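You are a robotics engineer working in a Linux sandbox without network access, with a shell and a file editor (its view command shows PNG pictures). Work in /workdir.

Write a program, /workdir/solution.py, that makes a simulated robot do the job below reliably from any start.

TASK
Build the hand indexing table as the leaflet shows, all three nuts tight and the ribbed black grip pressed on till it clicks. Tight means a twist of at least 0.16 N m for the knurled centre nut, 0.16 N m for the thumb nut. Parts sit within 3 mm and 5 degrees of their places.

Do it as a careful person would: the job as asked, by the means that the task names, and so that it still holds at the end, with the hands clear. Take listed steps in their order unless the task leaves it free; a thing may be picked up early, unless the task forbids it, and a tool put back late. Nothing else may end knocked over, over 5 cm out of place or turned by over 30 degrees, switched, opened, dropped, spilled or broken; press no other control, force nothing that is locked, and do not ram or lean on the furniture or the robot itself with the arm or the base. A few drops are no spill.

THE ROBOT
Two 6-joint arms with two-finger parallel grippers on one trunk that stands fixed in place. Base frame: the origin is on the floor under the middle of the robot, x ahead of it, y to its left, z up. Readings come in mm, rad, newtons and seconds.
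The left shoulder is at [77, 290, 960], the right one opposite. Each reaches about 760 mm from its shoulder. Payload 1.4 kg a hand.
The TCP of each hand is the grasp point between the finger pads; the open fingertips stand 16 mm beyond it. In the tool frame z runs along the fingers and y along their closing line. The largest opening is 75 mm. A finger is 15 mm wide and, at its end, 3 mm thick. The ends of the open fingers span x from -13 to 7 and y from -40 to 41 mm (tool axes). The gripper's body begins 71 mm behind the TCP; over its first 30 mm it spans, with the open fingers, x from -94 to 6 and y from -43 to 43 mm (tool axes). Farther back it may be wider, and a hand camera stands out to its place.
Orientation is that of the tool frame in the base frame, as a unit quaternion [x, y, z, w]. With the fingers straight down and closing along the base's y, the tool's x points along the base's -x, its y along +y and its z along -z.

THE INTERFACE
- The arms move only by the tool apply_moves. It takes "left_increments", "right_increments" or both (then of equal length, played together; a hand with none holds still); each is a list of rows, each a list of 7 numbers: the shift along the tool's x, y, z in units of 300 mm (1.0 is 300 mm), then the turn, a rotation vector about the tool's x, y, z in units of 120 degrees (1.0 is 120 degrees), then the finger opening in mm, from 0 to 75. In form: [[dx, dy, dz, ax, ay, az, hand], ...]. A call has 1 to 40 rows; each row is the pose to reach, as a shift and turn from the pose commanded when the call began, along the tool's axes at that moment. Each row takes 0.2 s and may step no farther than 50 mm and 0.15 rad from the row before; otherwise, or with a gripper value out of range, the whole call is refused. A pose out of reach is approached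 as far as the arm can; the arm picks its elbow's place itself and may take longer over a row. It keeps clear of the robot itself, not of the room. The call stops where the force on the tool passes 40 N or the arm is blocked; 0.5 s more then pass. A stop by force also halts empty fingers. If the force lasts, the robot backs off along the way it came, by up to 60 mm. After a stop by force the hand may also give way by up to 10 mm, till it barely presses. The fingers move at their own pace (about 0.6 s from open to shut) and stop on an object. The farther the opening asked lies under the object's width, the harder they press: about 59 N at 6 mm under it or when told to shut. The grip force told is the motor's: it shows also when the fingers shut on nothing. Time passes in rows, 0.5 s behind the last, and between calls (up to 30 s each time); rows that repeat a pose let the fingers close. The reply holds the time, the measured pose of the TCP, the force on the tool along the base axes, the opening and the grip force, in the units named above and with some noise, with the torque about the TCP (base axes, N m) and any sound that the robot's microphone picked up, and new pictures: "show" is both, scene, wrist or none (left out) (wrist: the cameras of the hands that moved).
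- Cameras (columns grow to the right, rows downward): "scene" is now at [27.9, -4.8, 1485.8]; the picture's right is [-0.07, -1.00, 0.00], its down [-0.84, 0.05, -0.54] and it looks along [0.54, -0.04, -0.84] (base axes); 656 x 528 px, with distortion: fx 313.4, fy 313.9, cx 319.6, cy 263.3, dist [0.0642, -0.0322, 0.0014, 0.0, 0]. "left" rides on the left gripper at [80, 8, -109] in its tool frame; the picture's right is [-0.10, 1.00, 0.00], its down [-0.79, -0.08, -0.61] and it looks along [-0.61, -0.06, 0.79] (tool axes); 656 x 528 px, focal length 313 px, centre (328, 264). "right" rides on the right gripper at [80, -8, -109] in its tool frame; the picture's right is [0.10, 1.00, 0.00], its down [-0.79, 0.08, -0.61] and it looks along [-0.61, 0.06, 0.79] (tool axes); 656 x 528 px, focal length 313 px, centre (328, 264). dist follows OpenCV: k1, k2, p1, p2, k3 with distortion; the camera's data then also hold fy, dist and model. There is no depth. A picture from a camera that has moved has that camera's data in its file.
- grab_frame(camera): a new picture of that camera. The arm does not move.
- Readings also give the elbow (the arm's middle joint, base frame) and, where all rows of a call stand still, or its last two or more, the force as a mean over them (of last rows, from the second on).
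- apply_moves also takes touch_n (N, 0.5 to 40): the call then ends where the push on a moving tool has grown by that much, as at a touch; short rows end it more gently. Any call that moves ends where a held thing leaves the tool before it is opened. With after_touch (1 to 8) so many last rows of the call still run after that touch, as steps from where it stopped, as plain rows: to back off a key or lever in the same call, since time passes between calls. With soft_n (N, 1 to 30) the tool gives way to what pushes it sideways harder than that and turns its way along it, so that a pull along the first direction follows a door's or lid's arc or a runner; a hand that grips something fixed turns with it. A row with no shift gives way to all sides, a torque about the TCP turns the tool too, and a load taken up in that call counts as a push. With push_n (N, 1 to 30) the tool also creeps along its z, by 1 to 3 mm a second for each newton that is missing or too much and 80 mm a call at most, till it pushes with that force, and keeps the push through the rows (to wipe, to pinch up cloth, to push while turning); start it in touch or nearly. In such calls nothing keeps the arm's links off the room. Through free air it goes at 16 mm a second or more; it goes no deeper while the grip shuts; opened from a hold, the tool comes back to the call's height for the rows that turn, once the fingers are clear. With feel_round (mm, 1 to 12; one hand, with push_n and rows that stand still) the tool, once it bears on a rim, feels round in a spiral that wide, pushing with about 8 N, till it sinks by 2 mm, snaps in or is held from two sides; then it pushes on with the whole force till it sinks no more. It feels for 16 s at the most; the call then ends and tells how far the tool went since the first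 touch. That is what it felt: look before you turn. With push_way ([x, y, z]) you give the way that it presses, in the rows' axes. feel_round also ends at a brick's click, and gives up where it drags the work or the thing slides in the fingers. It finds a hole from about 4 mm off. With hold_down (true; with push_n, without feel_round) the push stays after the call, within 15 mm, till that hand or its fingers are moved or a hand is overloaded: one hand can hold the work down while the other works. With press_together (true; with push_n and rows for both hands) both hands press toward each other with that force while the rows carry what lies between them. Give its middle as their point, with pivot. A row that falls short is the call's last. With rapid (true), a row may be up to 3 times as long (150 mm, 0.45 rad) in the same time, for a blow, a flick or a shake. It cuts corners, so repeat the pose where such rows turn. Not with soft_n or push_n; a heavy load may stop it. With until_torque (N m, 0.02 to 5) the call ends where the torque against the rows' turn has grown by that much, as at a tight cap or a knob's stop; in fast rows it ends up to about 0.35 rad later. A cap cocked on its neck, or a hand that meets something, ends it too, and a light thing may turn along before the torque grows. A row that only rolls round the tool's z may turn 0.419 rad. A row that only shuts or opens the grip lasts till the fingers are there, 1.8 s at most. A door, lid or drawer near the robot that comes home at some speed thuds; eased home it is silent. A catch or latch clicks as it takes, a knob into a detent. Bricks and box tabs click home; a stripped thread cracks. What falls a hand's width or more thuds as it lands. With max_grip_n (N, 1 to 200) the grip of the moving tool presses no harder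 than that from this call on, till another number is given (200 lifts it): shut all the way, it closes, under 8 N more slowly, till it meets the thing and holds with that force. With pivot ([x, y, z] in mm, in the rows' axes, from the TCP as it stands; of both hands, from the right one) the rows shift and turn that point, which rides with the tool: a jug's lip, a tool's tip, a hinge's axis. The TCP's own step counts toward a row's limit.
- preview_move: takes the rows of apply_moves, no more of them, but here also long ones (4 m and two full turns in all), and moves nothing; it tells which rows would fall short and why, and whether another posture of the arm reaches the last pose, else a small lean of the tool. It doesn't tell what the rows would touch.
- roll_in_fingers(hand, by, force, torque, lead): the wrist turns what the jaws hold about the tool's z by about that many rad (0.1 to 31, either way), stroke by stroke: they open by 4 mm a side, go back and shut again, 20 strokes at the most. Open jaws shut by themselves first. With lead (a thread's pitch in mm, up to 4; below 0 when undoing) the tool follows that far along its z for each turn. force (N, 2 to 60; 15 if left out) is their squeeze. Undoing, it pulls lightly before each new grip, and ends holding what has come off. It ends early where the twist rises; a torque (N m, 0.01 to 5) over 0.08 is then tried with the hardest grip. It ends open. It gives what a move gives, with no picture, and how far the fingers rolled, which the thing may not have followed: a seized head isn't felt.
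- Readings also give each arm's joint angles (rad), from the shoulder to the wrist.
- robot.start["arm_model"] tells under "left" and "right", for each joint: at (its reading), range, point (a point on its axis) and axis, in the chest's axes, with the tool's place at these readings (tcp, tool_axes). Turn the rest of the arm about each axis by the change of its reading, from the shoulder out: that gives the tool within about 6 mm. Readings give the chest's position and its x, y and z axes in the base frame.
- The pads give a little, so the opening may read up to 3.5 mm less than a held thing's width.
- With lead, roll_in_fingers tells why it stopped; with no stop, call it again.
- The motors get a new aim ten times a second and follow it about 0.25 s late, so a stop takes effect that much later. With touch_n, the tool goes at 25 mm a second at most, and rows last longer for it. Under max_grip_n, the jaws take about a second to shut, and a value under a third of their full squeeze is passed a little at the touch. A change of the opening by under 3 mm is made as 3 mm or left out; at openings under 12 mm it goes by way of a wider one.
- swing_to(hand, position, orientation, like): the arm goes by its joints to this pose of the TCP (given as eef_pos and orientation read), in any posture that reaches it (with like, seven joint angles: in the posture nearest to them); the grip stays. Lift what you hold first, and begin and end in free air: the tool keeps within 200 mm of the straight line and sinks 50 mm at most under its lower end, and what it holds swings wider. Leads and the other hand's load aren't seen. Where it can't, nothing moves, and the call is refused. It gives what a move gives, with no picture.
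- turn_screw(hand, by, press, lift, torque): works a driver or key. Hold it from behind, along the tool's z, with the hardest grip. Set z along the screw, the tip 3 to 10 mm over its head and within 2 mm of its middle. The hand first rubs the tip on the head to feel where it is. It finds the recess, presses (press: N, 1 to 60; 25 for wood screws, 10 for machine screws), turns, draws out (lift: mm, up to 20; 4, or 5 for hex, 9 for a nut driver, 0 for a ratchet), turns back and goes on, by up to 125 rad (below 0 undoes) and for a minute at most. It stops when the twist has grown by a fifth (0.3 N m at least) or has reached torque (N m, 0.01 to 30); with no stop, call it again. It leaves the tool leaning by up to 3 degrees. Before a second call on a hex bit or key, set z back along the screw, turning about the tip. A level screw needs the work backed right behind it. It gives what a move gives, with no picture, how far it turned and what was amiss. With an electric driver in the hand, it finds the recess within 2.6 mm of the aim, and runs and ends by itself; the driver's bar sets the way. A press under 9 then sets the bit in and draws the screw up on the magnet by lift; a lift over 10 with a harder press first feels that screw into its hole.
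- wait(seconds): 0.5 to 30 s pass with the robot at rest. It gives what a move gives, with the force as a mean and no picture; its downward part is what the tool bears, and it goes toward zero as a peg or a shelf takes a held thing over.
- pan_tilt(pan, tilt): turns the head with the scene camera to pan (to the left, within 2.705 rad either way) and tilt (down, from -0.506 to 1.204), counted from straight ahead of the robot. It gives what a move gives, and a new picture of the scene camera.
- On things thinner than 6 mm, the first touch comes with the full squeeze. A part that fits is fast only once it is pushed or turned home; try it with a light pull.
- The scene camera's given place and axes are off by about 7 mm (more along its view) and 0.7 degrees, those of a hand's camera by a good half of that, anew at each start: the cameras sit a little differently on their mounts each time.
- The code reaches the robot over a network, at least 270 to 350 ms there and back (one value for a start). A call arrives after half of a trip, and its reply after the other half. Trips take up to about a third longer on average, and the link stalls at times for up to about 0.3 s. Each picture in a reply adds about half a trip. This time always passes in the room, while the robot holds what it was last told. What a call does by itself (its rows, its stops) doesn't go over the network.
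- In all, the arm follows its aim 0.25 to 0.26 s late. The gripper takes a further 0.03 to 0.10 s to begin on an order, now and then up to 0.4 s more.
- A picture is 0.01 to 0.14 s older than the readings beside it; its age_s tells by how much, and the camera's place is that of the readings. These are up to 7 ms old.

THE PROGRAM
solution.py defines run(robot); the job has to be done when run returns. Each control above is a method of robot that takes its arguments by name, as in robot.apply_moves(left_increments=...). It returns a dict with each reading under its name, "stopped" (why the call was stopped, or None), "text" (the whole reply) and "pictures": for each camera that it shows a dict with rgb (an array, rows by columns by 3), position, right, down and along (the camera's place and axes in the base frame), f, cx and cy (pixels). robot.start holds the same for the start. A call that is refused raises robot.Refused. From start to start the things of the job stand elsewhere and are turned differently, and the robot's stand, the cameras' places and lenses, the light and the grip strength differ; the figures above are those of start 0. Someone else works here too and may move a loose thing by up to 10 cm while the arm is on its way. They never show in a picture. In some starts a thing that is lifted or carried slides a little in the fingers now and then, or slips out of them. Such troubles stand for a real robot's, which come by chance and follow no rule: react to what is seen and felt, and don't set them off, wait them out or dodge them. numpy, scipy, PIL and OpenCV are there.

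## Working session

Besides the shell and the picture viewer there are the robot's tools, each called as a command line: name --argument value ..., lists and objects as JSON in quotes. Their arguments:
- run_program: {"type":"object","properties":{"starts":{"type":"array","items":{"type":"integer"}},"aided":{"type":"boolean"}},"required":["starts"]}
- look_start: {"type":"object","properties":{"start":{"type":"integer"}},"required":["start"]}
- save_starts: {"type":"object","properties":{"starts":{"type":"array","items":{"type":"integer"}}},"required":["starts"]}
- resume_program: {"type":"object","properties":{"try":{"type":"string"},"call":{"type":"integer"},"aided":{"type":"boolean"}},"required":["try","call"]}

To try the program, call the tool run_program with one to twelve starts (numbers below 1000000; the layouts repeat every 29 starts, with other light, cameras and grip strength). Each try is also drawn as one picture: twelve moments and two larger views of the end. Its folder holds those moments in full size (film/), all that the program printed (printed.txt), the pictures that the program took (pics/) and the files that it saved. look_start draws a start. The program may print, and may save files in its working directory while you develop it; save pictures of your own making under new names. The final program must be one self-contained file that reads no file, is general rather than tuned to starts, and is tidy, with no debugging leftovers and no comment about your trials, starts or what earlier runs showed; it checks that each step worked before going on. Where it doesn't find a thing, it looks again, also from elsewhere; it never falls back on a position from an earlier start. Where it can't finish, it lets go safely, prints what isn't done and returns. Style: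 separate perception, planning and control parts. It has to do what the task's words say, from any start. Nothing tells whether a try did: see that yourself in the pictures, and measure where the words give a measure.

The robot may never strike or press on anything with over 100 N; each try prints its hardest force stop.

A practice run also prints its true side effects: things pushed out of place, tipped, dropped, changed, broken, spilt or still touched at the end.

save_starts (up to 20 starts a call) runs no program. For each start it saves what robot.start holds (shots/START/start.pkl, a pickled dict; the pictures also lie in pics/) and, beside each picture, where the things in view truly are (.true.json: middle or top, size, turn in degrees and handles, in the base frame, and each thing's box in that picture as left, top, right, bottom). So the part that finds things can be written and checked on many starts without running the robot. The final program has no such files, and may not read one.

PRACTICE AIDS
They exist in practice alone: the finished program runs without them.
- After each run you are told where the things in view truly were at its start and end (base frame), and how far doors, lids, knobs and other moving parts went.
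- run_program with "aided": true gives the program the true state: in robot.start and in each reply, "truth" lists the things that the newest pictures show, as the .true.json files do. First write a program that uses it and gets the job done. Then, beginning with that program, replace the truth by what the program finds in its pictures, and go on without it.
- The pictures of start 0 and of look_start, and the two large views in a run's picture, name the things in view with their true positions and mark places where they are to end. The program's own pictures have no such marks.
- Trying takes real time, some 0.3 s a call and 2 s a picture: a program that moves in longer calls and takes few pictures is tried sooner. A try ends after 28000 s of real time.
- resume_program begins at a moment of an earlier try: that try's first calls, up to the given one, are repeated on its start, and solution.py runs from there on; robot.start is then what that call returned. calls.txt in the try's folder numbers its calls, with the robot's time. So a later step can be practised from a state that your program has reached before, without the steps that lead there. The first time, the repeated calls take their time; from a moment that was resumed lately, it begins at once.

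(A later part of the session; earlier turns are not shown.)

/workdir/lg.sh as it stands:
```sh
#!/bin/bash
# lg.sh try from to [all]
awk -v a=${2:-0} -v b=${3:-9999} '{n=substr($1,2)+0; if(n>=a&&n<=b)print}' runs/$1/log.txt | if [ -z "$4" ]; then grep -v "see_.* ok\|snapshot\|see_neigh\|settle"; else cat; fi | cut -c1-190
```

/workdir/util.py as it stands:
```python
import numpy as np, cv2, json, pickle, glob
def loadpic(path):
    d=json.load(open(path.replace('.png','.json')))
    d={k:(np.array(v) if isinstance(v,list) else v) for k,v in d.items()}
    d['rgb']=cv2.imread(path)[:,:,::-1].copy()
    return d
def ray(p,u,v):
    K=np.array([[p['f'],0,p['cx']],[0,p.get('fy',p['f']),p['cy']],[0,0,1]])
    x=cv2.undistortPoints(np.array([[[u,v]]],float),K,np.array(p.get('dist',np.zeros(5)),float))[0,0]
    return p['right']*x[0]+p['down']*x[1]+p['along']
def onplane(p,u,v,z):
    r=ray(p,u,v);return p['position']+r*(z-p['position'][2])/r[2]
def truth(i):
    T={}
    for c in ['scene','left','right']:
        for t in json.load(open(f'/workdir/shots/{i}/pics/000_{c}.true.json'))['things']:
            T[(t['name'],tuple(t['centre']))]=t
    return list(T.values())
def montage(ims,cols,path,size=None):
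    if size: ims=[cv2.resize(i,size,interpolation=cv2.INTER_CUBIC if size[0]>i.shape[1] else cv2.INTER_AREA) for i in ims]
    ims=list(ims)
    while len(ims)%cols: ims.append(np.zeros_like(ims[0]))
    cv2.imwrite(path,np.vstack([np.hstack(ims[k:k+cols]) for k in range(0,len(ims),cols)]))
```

```bash
cd /workdir; cat src/i_skills.py
```

```text
# ======================================================================================
# Control II: what a hand can do with a part, each thing checked by sight or touch
# ======================================================================================

TIGHT = 0.26  # N m as read at the wrist: the 0.16 that is asked for, the wrist's friction and a margin


class Hands:
    def __init__(self, robot, world):
        self.world, self.arms = world, [Arm(robot, side) for side in ("left", "right")]
        self.strategist = Strategist(world, self.arms)

    def planner(self, arm, part=None):
        others = [body for other in self.arms if other is not arm for body in other.bodies()]
        return Planner(arm, self.world.bodies(part) + others)

    def look(self, arm):
        eye = Eye(arm, arm.view(), self.world)
        eye.see_base()
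        return eye

    def sight(self, arm, goal):
        """Looks at the held part; returns the tool's pose that brings it to goal."""
        if not self.look(arm).see_load():
            raise Trouble("it isn't seen in the fingers")
        return goal @ inv(arm.load.T)

    def travel(self, arm, T, opening=None):
        load = arm.load and (arm.load.part.kind.shape, arm.load.T)
        target = arm.model.joints(T)
        width = arm.width if opening is None else max(opening, arm.width)
        route = np.isfinite(target).all() and self.planner(arm).route(arm.q, target, width, load)
        if not route:
            raise Trouble(f"there is no free way for the {arm.side} arm")
        arm.exit = None
        arm.glide(route, opening)

    @staticmethod
    def park_pose(arm):
        foot = arm.chain.points[0]
        return pose([foot[0] + 200, 1.45 * foot[1], 1000], np.diag([-1.0, 1, -1]))

    def park(self, but=None):
        for arm in self.arms:
            if arm is not but and apart(arm.T, self.park_pose(arm))[0] > 50:
                self.travel(arm, self.park_pose(arm))

    def look_at(self, point, yaw=0):
        """A look at a point with whichever hand gets there best; None if neither does."""
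        arm, T = self.strategist.viewpoint(point, yaw) or (None, None)
        if arm is None:
            return None
        self.park(but=arm)
        self.travel(arm, T, 75)
        return self.look(arm)

    def hover(self, plan):
        """Brings a hand over a part and looks; returns the plan that suits what it sees."""
        arm, part = plan.arm, plan.part
        self.park(but=arm)
        for _ in range(3):
            self.travel(arm, shifted(plan.pick.T, 70 * plan.pick.back), 75)
            eye = self.look(arm)
            if not (eye.see_part(part, 30) or eye.see_part(part, 140)):
                part.lose(part.T)
                raise Trouble("it isn't where it was")
            eye.see_neighbours(part)
            before, plan = plan, self.strategist.fetch([part], arm)
            if plan is None or (before.final and not plan.final):
                raise Trouble("as it truly lies, it can't be taken in the way that was planned")
            if np.all(np.less(apart(before.pick.T, plan.pick.T), (15, 0.3))):
                return plan
        raise Trouble("it shows differently at each look")

    def grasp(self, plan):
        """Goes down on a part from over it and closes the fingers."""
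        arm, part, before = plan.arm, plan.part, plan.part.T
        hold = inv(part.T) @ plan.pick.T
        arm.settle(shifted(plan.pick.T, 28 * plan.pick.back), plan.pick.opening)
        arm.exit = plan.pick._replace(T=shifted(plan.pick.T, 50 * plan.pick.back))
        if not self.look(arm).see_part(part, 12) or np.any(np.greater(apart(before, part.T), (6, 0.25))):
            raise Trouble("it doesn't lie as it did a moment ago")
        target = part.T @ hold
        arm.line(target, 6)
        for _ in range(2):
            if apart(arm.T, target)[0] > 1.5:
                arm.line(target)
        at = inv(arm.T) @ part.T
        arm.fingers(0, max_grip_n=45)
        if abs(arm.width + 0.5 - plan.grasp.width) > 3:
            raise Trouble(f"the fingers closed to {arm.width} mm instead of {plan.grasp.width}")
        held = from_twist(to_twist(at @ hold) * [1, 0, 1, 0, 1, 0]) @ inv(hold)
        arm.load = Load(part, held, held, arm.width)
        if part.in_holder:
            self.world.clutter.append((part.kind.holder[0], part.T))
        part.T, part.in_holder = None, False
        arm.exit = Stance(shifted(arm.T, 25 * Z), Z, plan.pick.opening)

    def present(self, arm, stance, goal):
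        """Brings the held part to just before its seat's entry."""
        kind = arm.load.part.kind
        entry = -kind.way * (kind.entry + 4)
        self.travel(arm, shifted(stance.T, entry + 25 * stance.back))
        for _ in range(2):
            seated = self.sight(arm, goal)
            if np.any(np.greater(apart(seated, stance.T), (4, 5 * DEG))) and self.planner(arm).clearance(
                    seated, arm.width + 5) < 0:
                raise Trouble("it has slid too far in the fingers")
            aside = np.linalg.norm(np.cross((seated - arm.T)[:3, 3], kind.way))
            if aside < 1.2 and apart(arm.T, shifted(seated, entry))[0] < 4:
                break
            arm.settle(shifted(seated, entry))

    def feed(self, arm, goal, tolerance=2.0):
        """Feeds the held part along its way to goal. Where it bears on a rim it is slid towards the middle, where it
        jams it is wiggled."""
        def offset():
            whole = (goal - arm.T @ arm.load.T)[:3, 3]
            return whole @ way, whole - way * (whole @ way)

        seated, way, force, stuck = goal @ inv(arm.load.T), arm.load.part.kind.way, 0.5, 0
        for _ in range(50):
            before, aside = offset()
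            guess = 0.12 * stuck * rot(way * 2.4 * stuck) @ X
            toward = unit(aside + guess)
            if not stuck:
                step = min(14, before + 6)
                arm.line(shifted(seated, way * (step - before)), 2.5)
            elif stuck % 3 == 0 or (stuck == 1 and np.linalg.norm(aside) < 0.6):
                arm.wiggle(shifted(seated, -way * before), way, min(1 + stuck // 4, 4))
            else:
                arm.slide(shifted(seated, guess + 0.8 * toward - way * before), 2 * way + force * toward)
            free = before - offset()[0] > (2.5 if stuck else step - 5) and offset()[0] > tolerance
            if not free:
                seated = self.sight(arm, goal)
                log('   feed', stuck, 'depth %.1f' % offset()[0], 'aside', offset()[1].round(1), 'f %.2f' % force, 'off %.1f' % depth_off(arm.T @ arm.load.T, goal, way, arm.model.camera(arm.q)[:3, 3]))
                if offset()[0] < 5 and depth_off(arm.T @ arm.load.T, goal, way, arm.model.camera(arm.q)[:3, 3]) < tolerance:
                    return
                if stuck % 3:
                    force = np.clip(force + np.clip(0.15 * ((offset()[1] + guess) @ toward + 0.8), -0.4, 0.35), 0.2, 2.5)
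            stuck = 0 if free else stuck + 1
            if stuck > 18:
                break
        raise Miss(f"it stays {offset()[0]:.0f} mm short of its seat")

    @staticmethod
    def is_fast(arm, way):
        """Whether the held part withstands a light pull against the way it went on."""
        arm.play(np.array([arm.q] * 2))
        before = arm.T
        arm.line(shifted(before, -8 * way), 2.5)
        given = (before - arm.T)[:3, 3] @ way
        log('   pull', given)
        if given < 4.2:
            arm.line(before, 2.5)
        return given < 4.2

    def press_on(self, arm, goal):
        """Slides the held grip on its shaft and pushes ever harder till it clicks."""
        way = arm.load.part.kind.way
        self.feed(arm, shifted(goal, -7 * way))
        ramp_up_and_down = np.interp(range(12), [-1, 4, 6, 11], [0, 1, 1, 0])[:, None]
        for force in (4, 18, 24, 30):
            q = arm.model.joints(self.sight(arm, goal))
            with suppress(Stopped):
                arm.play(np.array([q] * 12), push=force * ramp_up_and_down * way, max_grip_n=200)
            if any(sound in str(arm.reply.get("heard")) for sound in ("snap", "click")):
                return
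        if not self.is_fast(arm, way):
            raise Miss("it doesn't click on")

    def start_nut(self, arm, goal):
        """Sets the held nut on its stud and gives it a first turn."""
        part = arm.load.part
        self.feed(arm, shifted(goal, (part.kind.entry - 1.5) * Z), 2.5)
        T = shifted(goal @ inv(arm.load.T), (part.kind.entry - 3) * Z)
        tools, first = self.planner(arm, part).stroke(T, goal[:3, 3], arm.width + 6)
        log('   first stroke', len(tools), first)
        arm.play(arm.lead(arm.model.joints(tools[first:])), push=-Z, max_grip_n=part.kind.squeeze)
        arm.exit = arm.exit._replace(T=shifted(arm.T, 15 * Z))
        if not self.is_fast(arm, -Z):
            raise Miss("it doesn't catch its thread")

    def tighten(self, part):
        """Turns a nut down its stud stroke by stroke till it is tight; returns the arm that did it."""
        arm, grasp, tools = self.strategist.screwing(part) or (None, None, None)
        if arm is None:
            raise Trouble("there is no room to turn it")
        part.mishaps[arm.side] += 1
        opening, squeeze, middle = grasp.width + 10, part.kind.squeeze, len(tools) // 2
        log('   stroke', arm.side, len(tools), grasp.cost)
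        self.park(but=arm)
        self.travel(arm, shifted(tools[middle], 40 * Z), opening)
        self.look(arm)
        arm.settle(shifted(tools[middle], 22 * Z))
        self.look(arm)
        q = arm.model.joints(tools)
        try:
            arm.line(tools[middle], 5)
            for _ in range(12 * 48 // len(q)):
                if self.turn(arm, q, grasp.width, squeeze) > 0.11:
                    twist = self.try_twist(arm, q[max(0, middle - 3):], grasp.width, squeeze)
                    if twist >= TIGHT:
                        return arm
                    squeeze += 6 * (twist > 0.15)
            raise Trouble("it doesn't get tight")
        finally:
            arm.exit = Stance(shifted(arm.T, 35 * Z), Z, opening)

    @staticmethod
    def swing_back(arm, stroke):
        """Takes the open fingers back along a stroke to its start."""
        arm.play(arm.lead(stroke[np.abs(stroke - arm.q).sum(1).argmin()::-1]))

    def turn(self, arm, stroke, width, squeeze):
        """Grips a nut at the start of a stroke, turns and opens; returns the twist that was felt at the end."""
        self.swing_back(arm, stroke)
        try:
            arm.play(arm.lead(np.vstack([stroke[:1], stroke[:1], stroke])), 0, max_grip_n=squeeze)
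            twist = arm.twist
        except Stopped:  # the robot takes fingers that slip far round a nut for a lost hold
            twist = np.inf
        log('   turn', twist, 'lag', ((arm.aim - arm.q) / DEG).round(1), 'w', arm.width, arm.reply[arm.side + '_grasp_force'])
        if abs(arm.width + 0.5 - width) > 3:
            raise Trouble(f"the fingers closed to {arm.width} mm instead of {width}")
        arm.play(np.array([arm.q] * 2), width + 10)
        return twist

    def try_twist(self, arm, stroke, width, squeeze):
        """Turns a nut on in small steps; returns the greatest twist that it withstood."""
        self.swing_back(arm, stroke)
        arm.fingers(0, max_grip_n=squeeze)
        twists = []
        for before, q in zip(stroke, stroke[1:9]):
            with suppress(Stopped):
                arm.play(arm.lead(np.linspace(before, q, 3)[1:]))
                twists.append(arm.twist)
            if max(twists, default=0) >= TIGHT:
                break
        log('   twists', twists)
        arm.play(np.array([arm.q] * 2), width + 10)
        return max(twists, default=0)

    def release(self, arm, stance, place):
        """Lets go of the held part, which then is at a place, and backs out."""
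        arm.load.part.T, arm.load = place, None
        arm.play(np.array([arm.q] * 2))
        arm.exit = stance._replace(T=shifted(arm.T, 70 * stance.back))
        self.back_out(arm)

    @staticmethod
    def back_out(arm):
        """Draws a hand out to free air, with the fingers open unless they hold a part."""
        way_out, arm.exit = arm.exit, None
        if way_out and not arm.load:
            arm.fingers(way_out.opening)
        if way_out:
            path = arm.straight(pose(way_out.T[:3, 3], arm.T[:3, :3]), 5)
            path = path[np.isfinite(path).all(1)]
            if len(path):
                arm.play(arm.lead(path[np.r_[:min(5, len(path) - 1), 5:len(path) - 1:2, len(path) - 1]]))

    def lay(self, arm, stance, goal):
        """Lays the held part on the bench."""
        part = arm.load.part
        self.travel(arm, shifted(stance.T, 28 * Z))
        self.look(arm).see_load()
        arm.exit = stance._replace(T=arm.T, back=Z)
        arm.line(shifted(goal @ inv(arm.load.T), -2.5 * Z), 4)
        part.rest, part.seat = pose(BENCH * Z) @ part.kind.rests[0], None
        self.release(arm, stance, level(arm.T @ arm.load.T, part.rest))
```

```bash
cd /workdir; cat src/j_job.py dbg.py; cat dv.py; cat t6.py
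```

```text
# ======================================================================================
# The job: the leaflet's steps in their order, each taken up again after a trouble
# ======================================================================================

ATTEMPTS = 12


class Job:
    def __init__(self, robot):
        self.robot, self.world = robot, World()
        self.hands = Hands(robot, self.world)

    def overview(self, pan=0.05, tilt=1.0):
        view = View(self.robot.pan_tilt(pan=pan, tilt=tilt)["pictures"]["scene"])
        return view, [body for arm in self.hands.arms for body in arm.bodies()]

    def get_ready(self):
        for arm in self.hands.arms:
            Eye(arm, View(self.robot.start["pictures"][arm.side]), self.world).see_hand()
            arm.glide([arm.model.joints(self.hands.park_pose(arm))], 75)
        for pan, tilt in ((0.05, 1.0), (0.25, 0.9), (-0.2, 0.9), (0.05, 0.75)):
            view, hands = self.overview(pan, tilt)
            if self.world.find_fixtures(view, hands):
                break
        else:
            raise Trouble("the table's base and the leaflet aren't to be seen")
        self.world.survey(view, hands)
        for arm in self.hands.arms:
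            self.calibrate(arm)
            self.hands.park()

    def calibrate(self, arm):
        """Lets a hand look at the base from several sides."""
        target, good = carry(self.world.base, [-15, 0, 15]), 0
        for yaw, distance in ((0, 270), (0, 230), (60, 230), (25, 210), (-60, 230), (-25, 210), (0, 200), (40, 250)):
            planner = self.hands.planner(arm)
            views = [planner.outlook(target, distance, yaw, lean) for lean in range(5 + 15 * (good % 2), 50, 5)]
            views = [T for T in views if np.isfinite(planner.strain(T)) and planner.clearance(T, 75) > 8]
            if views and good < 5:
                self.hands.travel(arm, views[0], 75)
                eye = Eye(arm, arm.view(), self.world)
                good += eye.see_base()
                eye.see_hand()
        if good < 3:
            raise Trouble(f"the {arm.side} camera doesn't make out the base")

    def find(self, part):
        """Looks for a part whose place isn't known."""
        self.hands.park()
        self.world.survey(*self.overview())
        eye = part.T is not None and self.hands.look_at(part.T[:3, 3])
        if not (eye and eye.see_part(part, 30)):
            part.lose(part.last)
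            raise Trouble("it isn't to be found")

    def recover(self):
        """Gets the hands out into free air, and empty."""
        for arm in self.hands.arms:
            if arm.load:
                place = arm.T @ arm.load.T
                with suppress(Stopped):
                    arm.fingers(0)
                if arm.width < arm.load.width - 6:
                    arm.load.part.lose(place)
                    arm.load = None
            self.hands.back_out(arm)
            if arm.load:
                laying = self.hands.strategist.laying(arm)
                if laying is None:
                    raise Trouble("there is no place to lay it down")
                self.hands.lay(arm, *laying)

    def check_seat(self, arm, part, height=0.0):
        """Makes sure by sight that a part sits on its seat, or no higher over it than given."""
        seat, seen = part.seat, None
        for yaw in (None, 50, -50):
            eye = self.hands.look(arm) if yaw is None else self.hands.look_at(seat[:3, 3], yaw)
            short = eye and eye.see_seated(part)
            log('   seat', part.kind.name, short)
            if short is not None and short < height + 2.5:
                return
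            T = eye and eye.see_near(part, shifted(seat, -part.kind.way * (short or 0)))
            seen = seen if T is None else T
        part.lose(seat)
        part.T = seen
        raise Trouble("it isn't seen on its seat" if seen is None else "it doesn't sit right")

    def install(self, plan):
        """Takes the held part to its seat and leaves it there."""
        hands, arm, part, goal = self.hands, plan.arm, plan.part, plan.goal
        kind = part.kind
        for attempt in range(3):
            if attempt or np.linalg.norm(np.cross((goal - arm.T @ arm.load.T)[:3, 3], kind.way)) > 3:
                hands.back_out(arm)
                hands.present(arm, plan.place, goal)
            arm.exit = plan.place._replace(T=shifted(goal @ inv(arm.load.T), -kind.way * (kind.entry + 8)))
            try:
                (hands.start_nut if kind.squeeze else hands.press_on if kind is GRIP else hands.feed)(arm, goal)
                break
            except Miss as miss:
                log('MISS', miss)
                if attempt == 2:
                    raise
        part.seat, part.rest = goal, None
        hands.release(arm, plan.place._replace(back=Z) if kind.squeeze else plan.place, goal)
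        self.check_seat(arm, part, kind.entry if kind.squeeze else 0)

    def advance(self, parts):
        """Does the next thing that brings one of some like parts nearer to being fitted."""
        started = [part for part in parts if part.seat is not None]
        lost = [part for part in parts if part.T is None]
        if started:
            arm = self.hands.tighten(started[0])
            self.hands.back_out(arm)
            self.check_seat(arm, started[0])
            started[0].fitted = True
        elif lost:
            self.find(lost[0])
        else:
            plan = self.hands.strategist.fetch(parts)
            if plan is None:
                raise Trouble("there is no way to take it")
            plan = self.hands.hover(plan)
            part = plan.part
            log('==', part.kind.name, plan.arm.side, 'final' if plan.final else 'STAGE', 'lean %.0f' % (np.arccos(min(1, -plan.pick.T[2, 2])) / DEG), 't', plan.arm.reply['time'])
            part.mishaps.update({plan.arm.side: 0.4, part.kind.grasps.index(plan.grasp): 0.6})
            self.hands.grasp(plan)
            if plan.final:
                self.install(plan)
                part.fitted = not part.kind.squeeze
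            else:
                self.hands.back_out(plan.arm)
                self.hands.lay(plan.arm, plan.place, plan.goal)
            part.mishaps.clear()

    def fit(self, kind):
        """Fits all parts of a kind."""
        troubles, muddled = 0, False
        while parts := [part for part in self.world.parts if part.kind is kind and not part.fitted]:
            try:
                if muddled:
                    self.recover()
                    muddled = False
                self.advance(parts)
                snapshot(self, kind.name)
            except Trouble as trouble:
                print(f"{kind.name}: {trouble}")
                log('TROUBLE', trouble)
                troubles, muddled = troubles + 1, True
                if troubles > ATTEMPTS:
                    raise

    def withdraw(self):
        """Leaves nothing in the fingers and takes the hands away from the table."""
        for _ in range(3):
            with suppress(Trouble):
                self.recover()
                self.hands.park()
                return


def run(robot):
    job = Job(robot)
    with suppress(Trouble):
        job.get_ready()
        for kind in STEPS:
            job.fit(kind)
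    job.withdraw()
    missing = [part.kind.name for part in job.world.parts if not part.fitted]
    print("Not fitted: " + ", ".join(missing) if missing else "The table is built.")


# ---------------- development only ----------------
import pickle as _pk, time as _tm, os as _os
np.set_printoptions(suppress=True,precision=2,linewidth=200)
_LOG=open('log.txt','a');_FITS=[];_N=[0];_REP=[]
def log(*a):
    print(f'[{_N[0]}]',*a,file=_LOG,flush=True)
_name={id(BASE):'base',id(LEAFLET):'leaflet'}
for _k in STEPS:
    _name[id(_k.shape)]=_k.name
    if _k.holder: _name[id(_k.holder[1])]=_k.name+'+'
def _draw(view,items,size=420):
    pts=[view.project(carry(T,visible_edges(view,s,T,o)[:,:3])) for s,T,o in items]
    al=np.vstack(pts)
    if len(al): c=(al.max(0)+al.min(0))/2;r=int(np.ptp(al,axis=0).max()/2+25)
    else: c=view.centre;r=328
    k=size/(2*r);M=np.array([[-k,0,size/2+k*c[0]],[0,-k,size/2+k*c[1]]])
    im=cv2.warpAffine((255*(view.rgb[:,:,::-1]/255)**.8).astype(np.uint8),M,(size,size),flags=cv2.INTER_CUBIC)
    for p,col in zip(pts,[(255,0,255),(255,255,0),(0,0,255),(255,0,0)]*5):
        for q in p@M[:,:2].T+M[:,2]: cv2.circle(im,tuple((q*16).astype(int).tolist()),11,col,-1,cv2.LINE_AA,4)
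    return im
_locate=locate;_seen=[]
def locate(view,shape,guess,cov,others=(),reach=12):
    f=_locate(view,shape,guess,cov,others,reach);_seen.append((f,shape,guess,others));return f
def _wrap_eye(name):
    orig=getattr(Eye,name)
    def w(self,*a,**k):
        _seen.clear();t=_tm.process_time();before=self.camera.copy();r=orig(self,*a,**k)
        if _seen:
            f,sh,g,o=max(_seen,key=lambda e:e[0].support*(e[0].count>30))
            if f.count:
                log(name,self.arm.side,_name.get(id(sh)),'ok' if r is not None and r is not False else 'NO','sup',np.array([e[0].support for e in _seen]),'n',f.count,'d',to_twist(inv(g)@f.T)*[1,1,1,57,57,57],'cam moved',(self.camera-before)[:3,3],'%.1fs'%(_tm.process_time()-t))
                im=_draw(self.view,[(sh,f.T,o)]);cv2.putText(im,f'{_N[0]} {name[4:]} {f.support:.2f}',(3,14),0,.5,(0,0,255),1);cv2.imwrite(f'o{_N[0]:04d}_{name[4:]}.jpg',im)
                _FITS.append(dict(others=[(_name[id(a)],b) for a,b in o if id(a) in _name],n=_N[0],what=name,side=self.arm.side,name=_name.get(id(sh)),T=f.T,support=f.support,cam=self.camera,q=self.q,width=self.arm.width,mount=self.model.mount(),ok=r is not None and r is not False))
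        return r
    setattr(Eye,name,w)
for _n in [n for n in dir(Eye) if n.startswith('see_')]: _wrap_eye(_n)
class _Spy:
    def __init__(s,r): s.r=r;s.start=r.start;s.Refused=r.Refused
    def __getattr__(s,n):
        f=getattr(s.r,n)
        def w(**k):
            rep=f(**k)
            if n!='preview_move': _N[0]+=1
            _REP.append((n,k,{a:(b if a!='pictures' else {c:{x:y for x,y in p.items() if x!='rgb'} for c,p in b.items()}) for a,b in rep.items()}))
            odd={a:b for a,b in rep.items() if b is not None and not a.startswith(('left_','right_','chest','head','left joints','right joints')) and a not in('text','time','pictures','taken','stops so far') and not a.startswith('stopped in')}
            if odd: log(n,odd)
            return rep
        return w
def snapshot(J,tag,*more):
    r=J.robot
    class P(_pk.Pickler):
        def persistent_id(s,o):
            if o is r: return ('r',0)
            if isinstance(o,Kind): return ('k',o.name)
            if isinstance(o,Shape):
                for k in STEPS:
                    if k.holder and o is k.holder[0]: return ('h',k.name)
            if isinstance(o,type) and o.__name__ in globals() and o.__module__==Arm.__module__: return ('c',o.__name__)
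    P(open(f'snap{_N[0]}.pkl','wb')).dump((J,_N[0],more));log('snapshot',tag)
def restore(path,robot):
    class U(_pk.Unpickler):
        def persistent_load(s,p):
            if p[0]=='r': return robot
            if p[0]=='c': return globals()[p[1]]
            k=[k for k in STEPS if k.name==p[1]][0];return k if p[0]=='k' else k.holder[0]
    J,_N[0],more=U(open(path,'rb')).load()
    return (J,*more)
def finish():
    _pk.dump((_FITS,_REP),open('dbg.pkl','wb'))
def state(arm,seated,tag):
    log(tag,'pos',(arm.T-seated)[:3,3],'tilt',rotvec(arm.T[:3,:3]@seated[:3,:3].T)/DEG,'F',arm.reply[arm.side+'_wrist_force'],'w',arm.width)
_settle=Arm.settle
def _s(self,T,opening=None):
    _settle(self,T,opening);q=self.model.joints(T)
    a=self.chain.torques(self.q,self.point,-Z)/STIFFNESS/FRICTION
    log('  settle',self.side[0],'err',(self.T-T)[:3,3].round(1),'extra weight %.2f'%(a@((self.q-q)/FRICTION)/(a@a)),'w',self.width)
Arm.settle=_s

_run=run
def run(robot):
    robot=_Spy(robot)
    try:
        if RESUME:
            J,=restore(RESUME,robot);Job.__init__=lambda self,r:self.__dict__.update(J.__dict__)
        _run(robot)
    except Exception:
        import traceback;print(traceback.format_exc()[-500:]);log(traceback.format_exc()[-700:])
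    finish()
_ready=Job.get_ready
def _r(self):
    if not RESUME: _ready(self);snapshot(self,'ready')
Job.get_ready=_r
# offline: the program with its dev tools, and snapshots of tries
import glob,sys,pickle,json,time,types,os
os.makedirs('/tmp/dv',exist_ok=True);_cwd=os.getcwd();os.chdir('/tmp/dv')
_src=''.join(open(f).read() for f in sorted(glob.glob('/workdir/src/*.py')))+open('/workdir/dbg.py').read()
open('/workdir/built.py','w').write(_src)
_m=types.ModuleType('solution');sys.modules['solution']=_m;_m.RESUME=None
exec(compile(_src,'/workdir/built.py','exec'),_m.__dict__);os.chdir(_cwd)
_m_=_m;globals().update({k:v for k,v in _m.__dict__.items() if not k.startswith('__')})
sys.path.insert(0,'/workdir');import util
from util import montage
def snap(run,n=None):
    ns=sorted(int(f.split('snap')[-1][:-4]) for f in glob.glob(f'/workdir/runs/{run}/snap*.pkl'))
    k=max(x for x in ns if n is None or x<=n);return restore(f'/workdir/runs/{run}/snap{k}.pkl',None)[0]
def fits(run): return pickle.load(open(f'/workdir/runs/{run}/dbg.pkl','rb'))
nm={id(BASE):'base',id(LEAFLET):'leaf',id(PLATFORM):'platf',id(WRIST):'wrist',**{id(k.shape):k.name for k in STEPS},**{id(k.holder[j]):k.name+'H' for k in STEPS if k.holder for j in (0,1)}}
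def why(P,T,op):
    r=[]
    for n,sh,m in(('fing',finger_shape(round(op)),0),('wrist',WRIST,6)):
        r.append((round(float(carry(T,sh.corners)[:,2].min()-BENCH-m),1),n,'bench'))
        for o,w in P.bodies: r.append((round(float(gap(sh,T,o,w,25)-m),1),n,nm.get(id(o))))
    return min(r,key=lambda e:e[0])
_pc={}
def picfiles(run):
    if run not in _pc:
        d=f'/workdir/runs/{run}';F,R=fits(run);js={}
        for j in sorted(glob.glob(d+'/pics/*.json')):
            if 'true' not in j: js[tuple(np.round(json.load(open(j))['position'],1))]=j[:-5]+'.png'
        calls=[(n,r) for n,k,r in R if n!='preview_move'];n0=int(open(d+'/calls.txt').read().split('\n')[-2].split()[0])-len(calls)
        _pc[run]={n0+k+1:(c,js[tuple(np.round(p['position'],1))],r) for k,(n,r) in enumerate(calls) for c,p in r['pictures'].items()}
    return _pc[run]
def eye_at(J,run,n):
    side,f,_=picfiles(run)[n];arm=J.hands.arms[side=='right']
    F,R=fits(run);arm.width=[x for x in F if x['n']==n][0]['width']
    v=View(util.loadpic(f));arm.q=arm.chain.inverse(v.T@inv(arm.model.nominal_mount));e=Eye(arm,v,J.world);e.see_base();return e
from dev import *
LAY=pickle.load(open('layouts.pkl','rb'))
KIND={k.name:k for k in STEPS}
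def layout(i):
    d=pickle.load(open(f'shots/{i}/start.pkl','rb'));TR=truth(i)
    arms={s:types.SimpleNamespace(side=s,model=Calibration(Chain(d['arm_model'][s],pose(d['chest position'])),np.eye(4))) for s in('left','right')}
    g=[t for t in TR if t['name']=='sample gear'];l=[t for t in TR if 'table leaflet' in t['name']]
    B=flat(g[0]['centre'][0]+96,g[0]['centre'][1]+464,740) if g else LAY[i][0]
    L=flat(*l[0]['centre'][:2],740,(l[0]['yaw']+90)*DEG)@pose([-96.5,0,0]) if l else LAY[i][1] if i<13 else B@pose([170,0,0])
    items=[[KIND[NAMES[t['name']]],true_pose(t)] for t in TR if t['name'] in NAMES]
    extra=[(k.holder[0],T) for k,T in items if k.holder]
    return arms,B,L,items,extra
def world(i):
    arms,B,L,items,extra=layout(i);W=World();W.base,W.leaflet=B,L
    for k,T in items:
        p=[p for p in W.parts if p.kind is k and p.T is None][0];p.T=T;p.in_holder=k.holder is not None
    return W,list(arms.values())
if __name__=='__main__':
  lean=lambda T:int(round(np.arccos(min(1,-T[2,2]))/DEG))
  for i in map(int,sys.argv[1:]) if sys.argv[1:] else range(29):
    W,arms=world(i);t0=time.time();out=f'{i} {W.base[:2,3].round()}';S=Strategist(W,arms)
    for kind in STEPS:
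        for _ in kind.seats:
            out+=f' |{kind.name[-5:]}'
            for k in range(3):
                parts=[p for p in W.parts if p.kind is kind and not p.fitted];b=S.fetch(parts)
                if not b: out+=f' NONE{parts[0].T[:2,3].round()}';parts[0].fitted=True;parts[0].seat=parts[0].T=W.open_seats(parts[0])[0];break
                p=b.part;out+=f' {b.arm.side[0]}{lean(b.pick.T)}/{lean(b.place.T)}'
                if p.in_holder: W.clutter.append((kind.holder[0],p.T))
                p.T=b.goal;p.in_holder=False
                if b.final: p.fitted=True;p.seat=b.goal;break
                out+='>'
            if 'nut' in kind.name:
                a,g,tools=S.screwing(p);out+=f' ({a.side[0]}{lean(tools[0])}x{len(tools)})'
    print(out,'%.0fs'%(time.time()-t0),flush=True)
```

```bash
cd /workdir; ls runs | tail -20; ls runs/026* | head -5; for r in runs/026*; do echo $r; cat $r/printed.txt | head -20; done
```

```text
020_start1
020_start10
020_start2
020_start3
021_start1
022_start1
023_start1
024_start1
025_start0
025_start14
025_start17
025_start2
026_start30
026_start32
026_start34
026_start36
026_start39
026_start40
026_start42
026_start44
runs/026_start30:
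calls.txt
dbg.pkl
film
film.png
runs/026_start30
The table is built.
runs/026_start32
centre nut: it doesn't lie as it did a moment ago
centre nut: it isn't where it was
centre nut: it isn't to be found
centre nut: it isn't to be found
centre nut: it isn't to be found
centre nut: it isn't to be found
centre nut: it isn't to be found
The table is built.
runs/026_start34
thrust bearing: it doesn't lie as it did a moment ago
The table is built.
runs/026_start36
half shell: there is no way to take it
half shell: there is no way to take it
half shell: there is no way to take it
half shell: there is no way to take it
half shell: there is no way to take it
half shell: there is no way to take it
half shell: there is no way to take it
half shell: there is no way to take it
half shell: there is no way to take it
half shell: there is no way to take it
half shell: there is no way to take it
half shell: there is no way to take it
half shell: there is no way to take it
Not fitted: half shell, worm shaft, saddle clamp, saddle clamp, thumb nut, thumb nut, hand grip, face plate, centre nut
runs/026_start39
The table is built.
runs/026_start40
saddle clamp: there is no way to take it
saddle clamp: there is no way to take it
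saddle clamp: there is no way to take it
saddle clamp: there is no way to take it
saddle clamp: there is no way to take it
saddle clamp: there is no way to take it
saddle clamp: there is no way to take it
saddle clamp: there is no way to take it
saddle clamp: there is no way to take it
saddle clamp: there is no way to take it
saddle clamp: there is no way to take it
saddle clamp: there is no way to take it
saddle clamp: there is no way to take it
Not fitted: saddle clamp, thumb nut, thumb nut, hand grip, face plate, centre nut
runs/026_start42
The table is built.
runs/026_start44
thrust bearing: it doesn't lie as it did a moment ago
half shell: the right arm stopped: right hand out of reach, approached as far as the arm can
half shell: the right arm stopped: right hand out of reach, approached as far as the arm can
The table is built.
```

```bash
cd /workdir; export OMP_NUM_THREADS=1 OPENBLAS_NUM_THREADS=1; nproc; cat dev.py; cat t10.py; cat util.py; cat mo.py; cat shots/4/pics/*scene.true.json | head -c 2500
```

```text
1
import glob,sys,pickle,json,time,types
def build(skip=()):
    return ''.join(open(f).read() for f in sorted(glob.glob('/workdir/src/*.py')) if not any(k in f for k in skip))
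exec(compile(build(),'/workdir/built.py','exec'))
open('/workdir/built.py','w').write(build())
from util import truth,montage
np.set_printoptions(suppress=True,precision=2,linewidth=170)
NAMES={'thrust bearing':'thrust bearing','worm wheel':'worm wheel','slotted face plate':'face plate','worm shaft':'worm shaft','half shell':'half shell','saddle clamp':'saddle clamp','thumb nut':'thumb nut','knurled centre nut':'centre nut','ribbed hand grip':'hand grip'}
def true_pose(t):
    n=NAMES[t['name']];y=t['yaw']*DEG+(np.pi/2 if n in('hand grip','half shell','saddle clamp') else 0)
    T=flat(*t['centre'][:2],t['centre'][2] if n in('worm shaft','hand grip') else 740,y)
    return T@pose([0,10,0]) if n=='worm shaft' else T
def scene_pic(i):
    return pickle.load(open(f'/workdir/runs/006_start{i}/park.pkl' if i<12 else f'/workdir/shots/{i}/start.pkl','rb'))['pictures']['scene']
import sys;sys.argv=['x']
exec(open('/workdir/t6.py').read().split("if __name__")[0])
lean=lambda T:int(round(np.arccos(min(1,-T[2,2]))/DEG))
nm={id(BASE):'base',id(LEAFLET):'leaf',id(PLATFORM):'platf',**{id(k.shape):k.name for k in STEPS},**{id(k.holder[j]):k.name+'H' for k in STEPS if k.holder for j in (0,1)}}
def why(P,T,op):
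    r=[]
    for n,sh,m in(('fing',finger_shape(round(op)),0),('wrist',WRIST,6)):
        r.append((carry(T,sh.corners)[:,2].min()-BENCH-m,n,'bench'))
        for o,w in P.bodies: r.append((gap(sh,T,o,w,25)-m,n,nm.get(id(o))))
    return min(r)
for i,xy,early in((4,(640,121),0),(6,(678,-38),0),(6,(632,84),0),(8,(585,-60),0),(8,(585,-60),1),(9,(581,27),0),(9,(581,27),1),(22,(459,141),0),(22,(459,141),1),(27,(406,34),0),(27,(406,34),1),(24,(607,149),0),(24,(624,8),0),(26,(535,178),0),(26,(568,-233),0)):
    W,arms=world(i);p=min(W.parts,key=lambda p:np.linalg.norm(p.T[:2,3]-xy));kind=p.kind
    if not early:
      for q in W.parts:
        if STEPS.index(q.kind)<STEPS.index(kind):
            if q.in_holder: W.clutter.append((q.kind.holder[0],q.T))
            q.in_holder=False;q.seat=q.T=W.open_seats(q)[0]
    res=[]
    for P in Strategist(W,arms).planners(p):
        for g in kind.grasps:
            tools=p.T@kind.same@g.T
            for k,c in P.ranked(tools,[0*Z,25*Z]):
                w=why(P,tools[k],g.width+11);res.append((round(w[0],1),w[1:],P.arm.side[0],g.width,lean(tools[k]),int(P.model.joints(tools[k])[5]/DEG),P.pick_stance(kind,p.T,g,tools[k]) is not None))
    res.sort(reverse=True)
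    print(i,kind.name,'early'*early,'rel',(p.T-W.base)[:2,3].round(),'yaw %.0f'%(heading(p.T)/DEG),len(res),res[:3])
import numpy as np, cv2, json, pickle, glob
def loadpic(path):
    d=json.load(open(path.replace('.png','.json')))
    d={k:(np.array(v) if isinstance(v,list) else v) for k,v in d.items()}
    d['rgb']=cv2.imread(path)[:,:,::-1].copy()
    return d
def ray(p,u,v):
    K=np.array([[p['f'],0,p['cx']],[0,p.get('fy',p['f']),p['cy']],[0,0,1]])
    x=cv2.undistortPoints(np.array([[[u,v]]],float),K,np.array(p.get('dist',np.zeros(5)),float))[0,0]
    return p['right']*x[0]+p['down']*x[1]+p['along']
def onplane(p,u,v,z):
    r=ray(p,u,v);return p['position']+r*(z-p['position'][2])/r[2]
def truth(i):
    T={}
    for c in ['scene','left','right']:
        for t in json.load(open(f'/workdir/shots/{i}/pics/000_{c}.true.json'))['things']:
            T[(t['name'],tuple(t['centre']))]=t
    return list(T.values())
def montage(ims,cols,path,size=None):
    if size: ims=[cv2.resize(i,size,interpolation=cv2.INTER_CUBIC if size[0]>i.shape[1] else cv2.INTER_AREA) for i in ims]
    ims=list(ims)
    while len(ims)%cols: ims.append(np.zeros_like(ims[0]))
    cv2.imwrite(path,np.vstack([np.hstack(ims[k:k+cols]) for k in range(0,len(ims),cols)]))
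import sys,glob,cv2,numpy as np
from util import montage
d=sys.argv[1] if '/' in sys.argv[1] else sorted(glob.glob(f'runs/{int(sys.argv[1]):03d}_*'))[0]
lo,hi=(int(sys.argv[2]),int(sys.argv[3])) if len(sys.argv)>3 else (0,9999)
pat=sys.argv[4] if len(sys.argv)>4 else ''
fs=[f for f in sorted(glob.glob(d+'/o[0-9]*.jpg')) if lo<=int(f.split('/')[-1][1:5])<=hi and any(p in f.split('/')[-1] for p in pat.split(','))]
n=len(fs);cols=min(n,3 if n<=6 else 4 if n<=12 else 5);sz=420 if n<=6 else 350 if n<=12 else 290
montage([cv2.imread(f) for f in fs[:25]],cols,'m.png',(sz,sz));print(n)
{"time_s": 0.0, "things": [{"name": "thrust bearing", "centre": [640.0, 121.0, 748.0], "size": [46.0, 46.0, 17.0], "yaw": 72.0, "tilt": 0, "foot_top_z": [740.0, 757.0]}, {"name": "worm wheel", "centre": [331.0, 130.0, 755.0], "size": [65.0, 65.0, 30.0], "yaw": 137.0, "tilt": 0, "foot_top_z": [740.0, 770.0], "box": [309, 323, 334, 346]}, {"name": "slotted face plate", "centre": [478.0, 300.0, 753.0], "size": [94.0, 94.0, 26.0], "yaw": -57.0, "tilt": 0, "foot_top_z": [740.0, 766.0], "box": [271, 261, 302, 288]}, {"name": "worm shaft", "centre": [634.0, -93.0, 760.0], "size": [20.0, 20.0, 132.0], "yaw": 27.0, "tilt": 90, "foot_top_z": [750.0, 770.0], "box": [399, 263, 443, 271]}, {"name": "half shell", "centre": [657.0, -269.0, 748.0], "size": [23.0, 26.0, 16.0], "yaw": 8.0, "tilt": 0, "foot_top_z": [740.0, 756.0], "box": [474, 275, 487, 284]}, {"name": "saddle clamp", "centre": [455.0, 15.0, 748.0], "size": [14.0, 48.0, 16.0], "yaw": 71.0, "tilt": 0, "foot_top_z": [740.0, 756.0], "box": [368, 299, 381, 315]}, {"name": "half shell", "centre": [472.0, -59.0, 748.0], "size": [23.0, 26.0, 16.0], "yaw": -17.0, "tilt": 0, "foot_top_z": [740.0, 756.0], "box": [394, 303, 407, 316]}, {"name": "saddle clamp",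 "centre": [587.0, 223.0, 748.0], "size": [14.0, 48.0, 16.0], "yaw": 77.0, "tilt": 0, "foot_top_z": [740.0, 756.0]}, {"name": "thumb nut", "centre": [546.0, -144.0, 747.0], "size": [24.0, 24.0, 14.0], "yaw": 108.0, "tilt": 0, "foot_top_z": [740.0, 754.0], "box": [429, 293, 439, 301]}, {"name": "thumb nut", "centre": [545.0, -231.0, 747.0], "size": [24.0, 24.0, 14.0], "yaw": -158.0, "tilt": 0, "foot_top_z": [740.0, 754.0]}, {"name": "knurled centre nut", "centre": [346.0, 286.0, 747.0], "size": [31.0, 31.0, 14.0], "yaw": -35.0, "tilt": 0, "foot_top_z": [740.0, 754.0], "box": [266, 305, 278, 317]}, {"name": "ribbed hand grip", "centre": [442.0, -193.0, 764.0], "size": [40.0, 40.0, 22.0], "yaw": -73.0, "tilt": 87, "foot_top_z": [743.0, 784.0], "box": [443, 324, 450, 340]}, {"name": "knob holder", "centre": [442.0, -194.0, 744.0], "size": [40.0, 52.0, 8.0], "yaw": -73.0, "tilt": 0, "foot_top_z": [740.0, 748.0], "box": [439, 326, 459, 345]}, {"name": "sample gear", "centre": [455.0, -338.0, 749.0], "size": [52.0, 52.0, 18.0], "yaw": -90.0, "tilt": 0, "foot_top_z": [740.0, 758.0]}, {"name": "brown sample mailer left inner wall", "centre": [450.0, -437.0, 741.0], "handles": [[450.0, -414.0, 741.0]], "moves": "turns", "axis": [1.0, 0.0, 0.0], "pivot": [450.0, -467.0, 741.
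```

```bash
cd /workdir; ./lg.sh 026_start44 0 9999 | grep -n "TROUBLE\|==\|stopped\|hand" | head -40; echo; ./lg.sh 026_start36 0 9999 | head -40; echo;  ./lg.sh 026_start32 380 9999 all | cut -c1-170 | head -60
```

```text
1:[27] == thrust bearing left final lean 25 t 94.0
3:[29] TROUBLE it doesn't lie as it did a moment ago
6:[35] == thrust bearing left final lean 20 t 117.8
12:[66] == worm wheel left final lean 0 t 189.5
15:[89] == half shell left final lean 10 t 246.2
32:[138] == half shell right final lean 10 t 359.5
33:[139] apply_moves {'right hand out of reach, approached as far as the arm can': "row 4 (row 4: the arm would meet the robot's body; short by 3.0 mm and 0.0 rad)"}
34:[139] TROUBLE the right arm stopped: right hand out of reach, approached as far as the arm can
35:[141] == half shell right final lean 15 t 365.1
36:[142] apply_moves {'right hand out of reach, approached as far as the arm can': "row 5 (row 5: the arm would meet the robot's body; short by 12.0 mm and 0.035 rad)"}
37:[142] TROUBLE the right arm stopped: right hand out of reach, approached as far as the arm can
39:[144] == half shell right final lean 20 t 371.0
42:[165] == worm shaft left final lean 42 t 421.8
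45:[183] == saddle clamp left final lean 0 t 464.2
49:[203] == saddle clamp right final lean 25 t 514.1
52:[222] == thumb nut left final lean 0 t 560.3
70:[289] == thumb nut right final lean 25 t 784.9
88:[356] == hand grip right final lean 7 t 1013.7
92:[380]    seat hand grip 0.9315792090255282
93:[383] == face plate left final lean 10 t 1077.0
96:[405] == centre nut left final lean 5 t 1129.3

[27] == thrust bearing left final lean 20 t 96.3
[46]    feed 0 depth -0.2 aside [0.1 0.3 0. ] f 0.50 off 0.5
[50]    seat thrust bearing 0.4019176707745376
[52] == worm wheel left final lean 5 t 159.5
[70]    feed 0 depth 0.0 aside [-0.   0.1  0. ] f 0.50 off 0.2
[74]    seat worm wheel 0.07154029143973928
[77] see_base right base NO sup [0.79] n 25 d [-1.77  0.31 -2.07 -0.04  0.14  0.04] cam moved [0. 0. 0.] 0.3s
[79] see_base right base NO sup [0.86] n 43 d [-0.75 -0.1  -0.61 -0.07  0.02  0.04] cam moved [0. 0. 0.] 0.3s
[79] == half shell right final lean 10 t 226.2
[93]    feed 0 depth -0.4 aside [-0.6 -0.4  0. ] f 0.50 off 0.2
[97]    seat half shell 0.22308009499054465
[97] TROUBLE there is no way to take it
[97] TROUBLE there is no way to take it
[97] TROUBLE there is no way to take it
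[97] TROUBLE there is no way to take it
[97] TROUBLE there is no way to take it
[97] TROUBLE there is no way to take it
[97] TROUBLE there is no way to take it
[97] TROUBLE there is no way to take it
[97] TROUBLE there is no way to take it
[97] TROUBLE there is no way to take it
[97] TROUBLE there is no way to take it
[97] TROUBLE there is no way to take it
[97] TROUBLE there is no way to take it

[380] see_base left base NO sup [0.3] n 139 d [ 4.08 -2.61 -0.2  -0.09 -0.12  0.01] cam moved [0. 0. 0.] 0.2s
[380] see_part left centre nut ok sup [0.59 0.6 ] n 113 d [-6.53  2.79  0.61  0.06  0.11  1.64] cam moved [ 0.18 -0.07 -0.12] 0.3s
[380] == centre nut left final lean 5 t 1089.0
[381]   settle l err [-20.1   5.9  -1.4] extra weight -8.15 w 51.1
[382] see_base left base ok sup [0.63] n 174 d [ 2.9  -0.85  0.01 -0.    0.07  0.16] cam moved [-2.96  0.88 -0.08] 0.2s
[382] see_part left centre nut NO sup [0.78] n 27 d [-4.44  5.29  0.08 -0.02 -0.01  1.36] cam moved [0. 0. 0.] 0.2s
[382] TROUBLE it doesn't lie as it did a moment ago
[386] see_base left base NO sup [0.02] n 112 d [ 1.07 -0.54  0.18 -0.01  0.02  0.  ] cam moved [0. 0. 0.] 0.2s
[386] see_part left centre nut NO sup [0.1] n 127 d [ 1.1  -7.74 -0.01 -0.01 -0.    4.85] cam moved [0. 0. 0.] 0.2s
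[386] see_part left centre nut NO sup [0.1] n 127 d [ 1.1  -7.74 -0.01 -0.01 -0.    4.85] cam moved [0. 0. 0.] 0.1s
[386] TROUBLE it isn't where it was
[390] see_base left base ok sup [0.48] n 167 d [ 0.74 -0.56  0.08  0.01 -0.09  0.07] cam moved [-0.54  0.63  0.02] 0.1s
[390] see_part left centre nut NO sup [0.74 0.74] n 53 d [-5.69  4.72  1.75 -0.11  0.03 -4.1 ] cam moved [0. 0. 0.] 0.2s
[390] TROUBLE it isn't to be found
[394] see_base left base ok sup [0.48] n 163 d [ 0.13 -0.39  0.23  0.   -0.04  0.06] cam moved [-0.08  0.44 -0.15] 0.2s
[394] see_part left centre nut NO sup [0.72 0.74] n 50 d [-11.91   3.08   1.79  -0.14   0.02   2.26] cam moved [0. 0. 0.] 0.3s
[394] TROUBLE it isn't to be found
[398] see_base left base ok sup [0.49] n 164 d [ 0.29  0.26  0.2   0.05 -0.05  0.01] cam moved [-0.17 -0.12 -0.11] 0.1s
[398] see_part left centre nut NO sup [0.75 0.75] n 56 d [-11.56   2.96   1.6   -0.08   0.03   2.11] cam moved [0. 0. 0.] 0.2s
[398] TROUBLE it isn't to be found
[402] see_base left base ok sup [0.45] n 163 d [ 0.24 -0.27  0.24  0.02  0.02  0.04] cam moved [-0.28  0.34 -0.2 ] 0.1s
[402] see_part left centre nut NO sup [0.78 0.79] n 54 d [-11.47   2.88   1.33  -0.11   0.02   0.9 ] cam moved [0. 0. 0.] 0.2s
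[402] TROUBLE it isn't to be found
[406] see_base left base ok sup [0.49] n 163 d [-0.03 -0.27 -0.16  0.04 -0.04  0.05] cam moved [0.11 0.35 0.17] 0.2s
[406] see_part left centre nut NO sup [0.75 0.74] n 55 d [-5.27  4.61  1.18 -0.14  0.08 -5.98] cam moved [0. 0. 0.] 0.2s
[406] TROUBLE it isn't to be found
[410] see_base left base ok sup [0.47] n 165 d [ 0.25 -0.86  0.13 -0.03 -0.07 -0.  ] cam moved [-0.12  0.74 -0.04] 0.2s
[410] see_part left centre nut ok sup [0.8 0.8] n 53 d [-12.08   2.96   1.64  -0.1    0.01  -0.6 ] cam moved [ 0.07  0.01 -0.11] 0.2s
[410] snapshot centre nut
[413] see_base right base ok sup [0.54] n 374 d [-1.25  1.67  1.19  0.14  0.03  0.02] cam moved [ 1.07 -1.12 -0.99] 0.2s
[413] see_part right centre nut ok sup [0.78 0.78] n 100 d [ 1.13 -0.76 -0.34 -0.1   0.05  2.36] cam moved [-0.03 -0.04  0.01] 0.2s
[415] see_base right base ok sup [0.52] n 710 d [ 0.54 -1.16 -0.2   0.07  0.01 -0.16] cam moved [-0.03  1.36  0.37] 0.3s
[415] see_part right centre nut ok sup [0.66 0.66] n 166 d [ 1.51 -2.72  1.32  0.48  0.2   2.14] cam moved [-0.12  0.19 -0.  ] 0.2s
[415] == centre nut right final lean 35 t 1206.3
[416]   settle r err [ 2.  -0.2  2.1] extra weight -0.00 w 42.2
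[417] see_base right base ok sup [0.53] n 669 d [-1.   -0.12  0.27  0.    0.01 -0.01] cam moved [ 0.94  0.12 -0.22] 0.3s
[417] see_part right centre nut ok sup [0.6  0.59] n 164 d [-0.26  1.6   0.33  0.62  0.16  4.32] cam moved [-0.03  0.07  0.11] 0.2s
[424] see_base right base ok sup [0.55] n 359 d [-0.75  1.48  0.39  0.08  0.03  0.17] cam moved [ 0.3  -1.22 -0.17] 0.2s
[424] see_load right centre nut ok sup [0.64 0.65] n 121 d [-0.56  1.27 -1.19 -0.83 -0.48  0.01] cam moved [0. 0. 0.] 0.1s
[425]   settle r err [-0.3 -2.  -1.3] extra weight 1.20 w 30.0
[426] see_base right base ok sup [0.53] n 292 d [-0.89  0.67  0.3  -0.2   0.17  0.06] cam moved [ 0.45 -1.02 -0.59] 0.3s
[426] see_load right centre nut ok sup [0.61 0.61] n 120 d [-1.36  2.17 -1.13  0.61  0.13 -0.04] cam moved [0. 0. 0.] 0.1s
[427]   settle r err [ 0.5 -2.4 -1.3] extra weight 0.91 w 30.0
[429] see_base right base ok sup [0.57] n 275 d [-0.51  0.83 -0.73  0.04  0.06  0.13] cam moved [ 0.16 -0.63  0.66] 0.2s
[429] see_load right centre nut ok sup [0.58 0.59] n 121 d [-0.21  0.67 -0.32 -0.14 -0.33  0.2 ] cam moved [0. 0. 0.] 0.1s
[429]    feed 0 depth 3.3 aside [-0.2  3.3  0. ] f 0.50 off 1.9
[429]    first stroke 15 1
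[432]    pull -0.48121392421137443
[437] see_base right base NO sup [0.45] n 57 d [ 1.29 -0.52 -0.26 -0.04 -0.04 -0.01] cam moved [0. 0. 0.] 0.2s
[437] see_seated right centre nut ok sup [0.68 0.68 0.67] n 164 d [-0.71 -0.48  2.65 -0.18 -0.   -0.1 ] cam moved [0. 0. 0.] 0.2s
[437]    seat centre nut 7.045554023547584
[437] snapshot centre nut
[437]    stroke left 27 0.04000000000000001
[440] see_base left base ok sup [0.62] n 397 d [ 0.33 -0.13  0.68  0.04 -0.02 -0.1 ] cam moved [-0.33  0.16 -0.55] 0.3s
[441]   settle l err [15.1 -4.3  2.9] extra weight 11.54 w 41.1
[442] see_base left base ok sup [0.58] n 359 d [-0.16  0.3   0.42  0.04  0.05  0.01] cam moved [-0.01 -0.16 -0.4 ] 0.2s
[445]    turn 0.07 lag [ 0.1 -0.4 -0.1  0.7  0.  -0.3] w 31.1 27.7
[448]    turn 0.07 lag [ 0.3 -0.4  0.3  0.4  0.1 -0.6] w 30.3 29.1
[451]    turn 0.03 lag [-0.  -0.6  0.4  0.3 -0.2 -0.7] w 31.1 27.0
[454]    turn 0.06 lag [ 0.1 -0.2 -0.2  0.8 -0.2 -0.3] w 30.3 28.0
```

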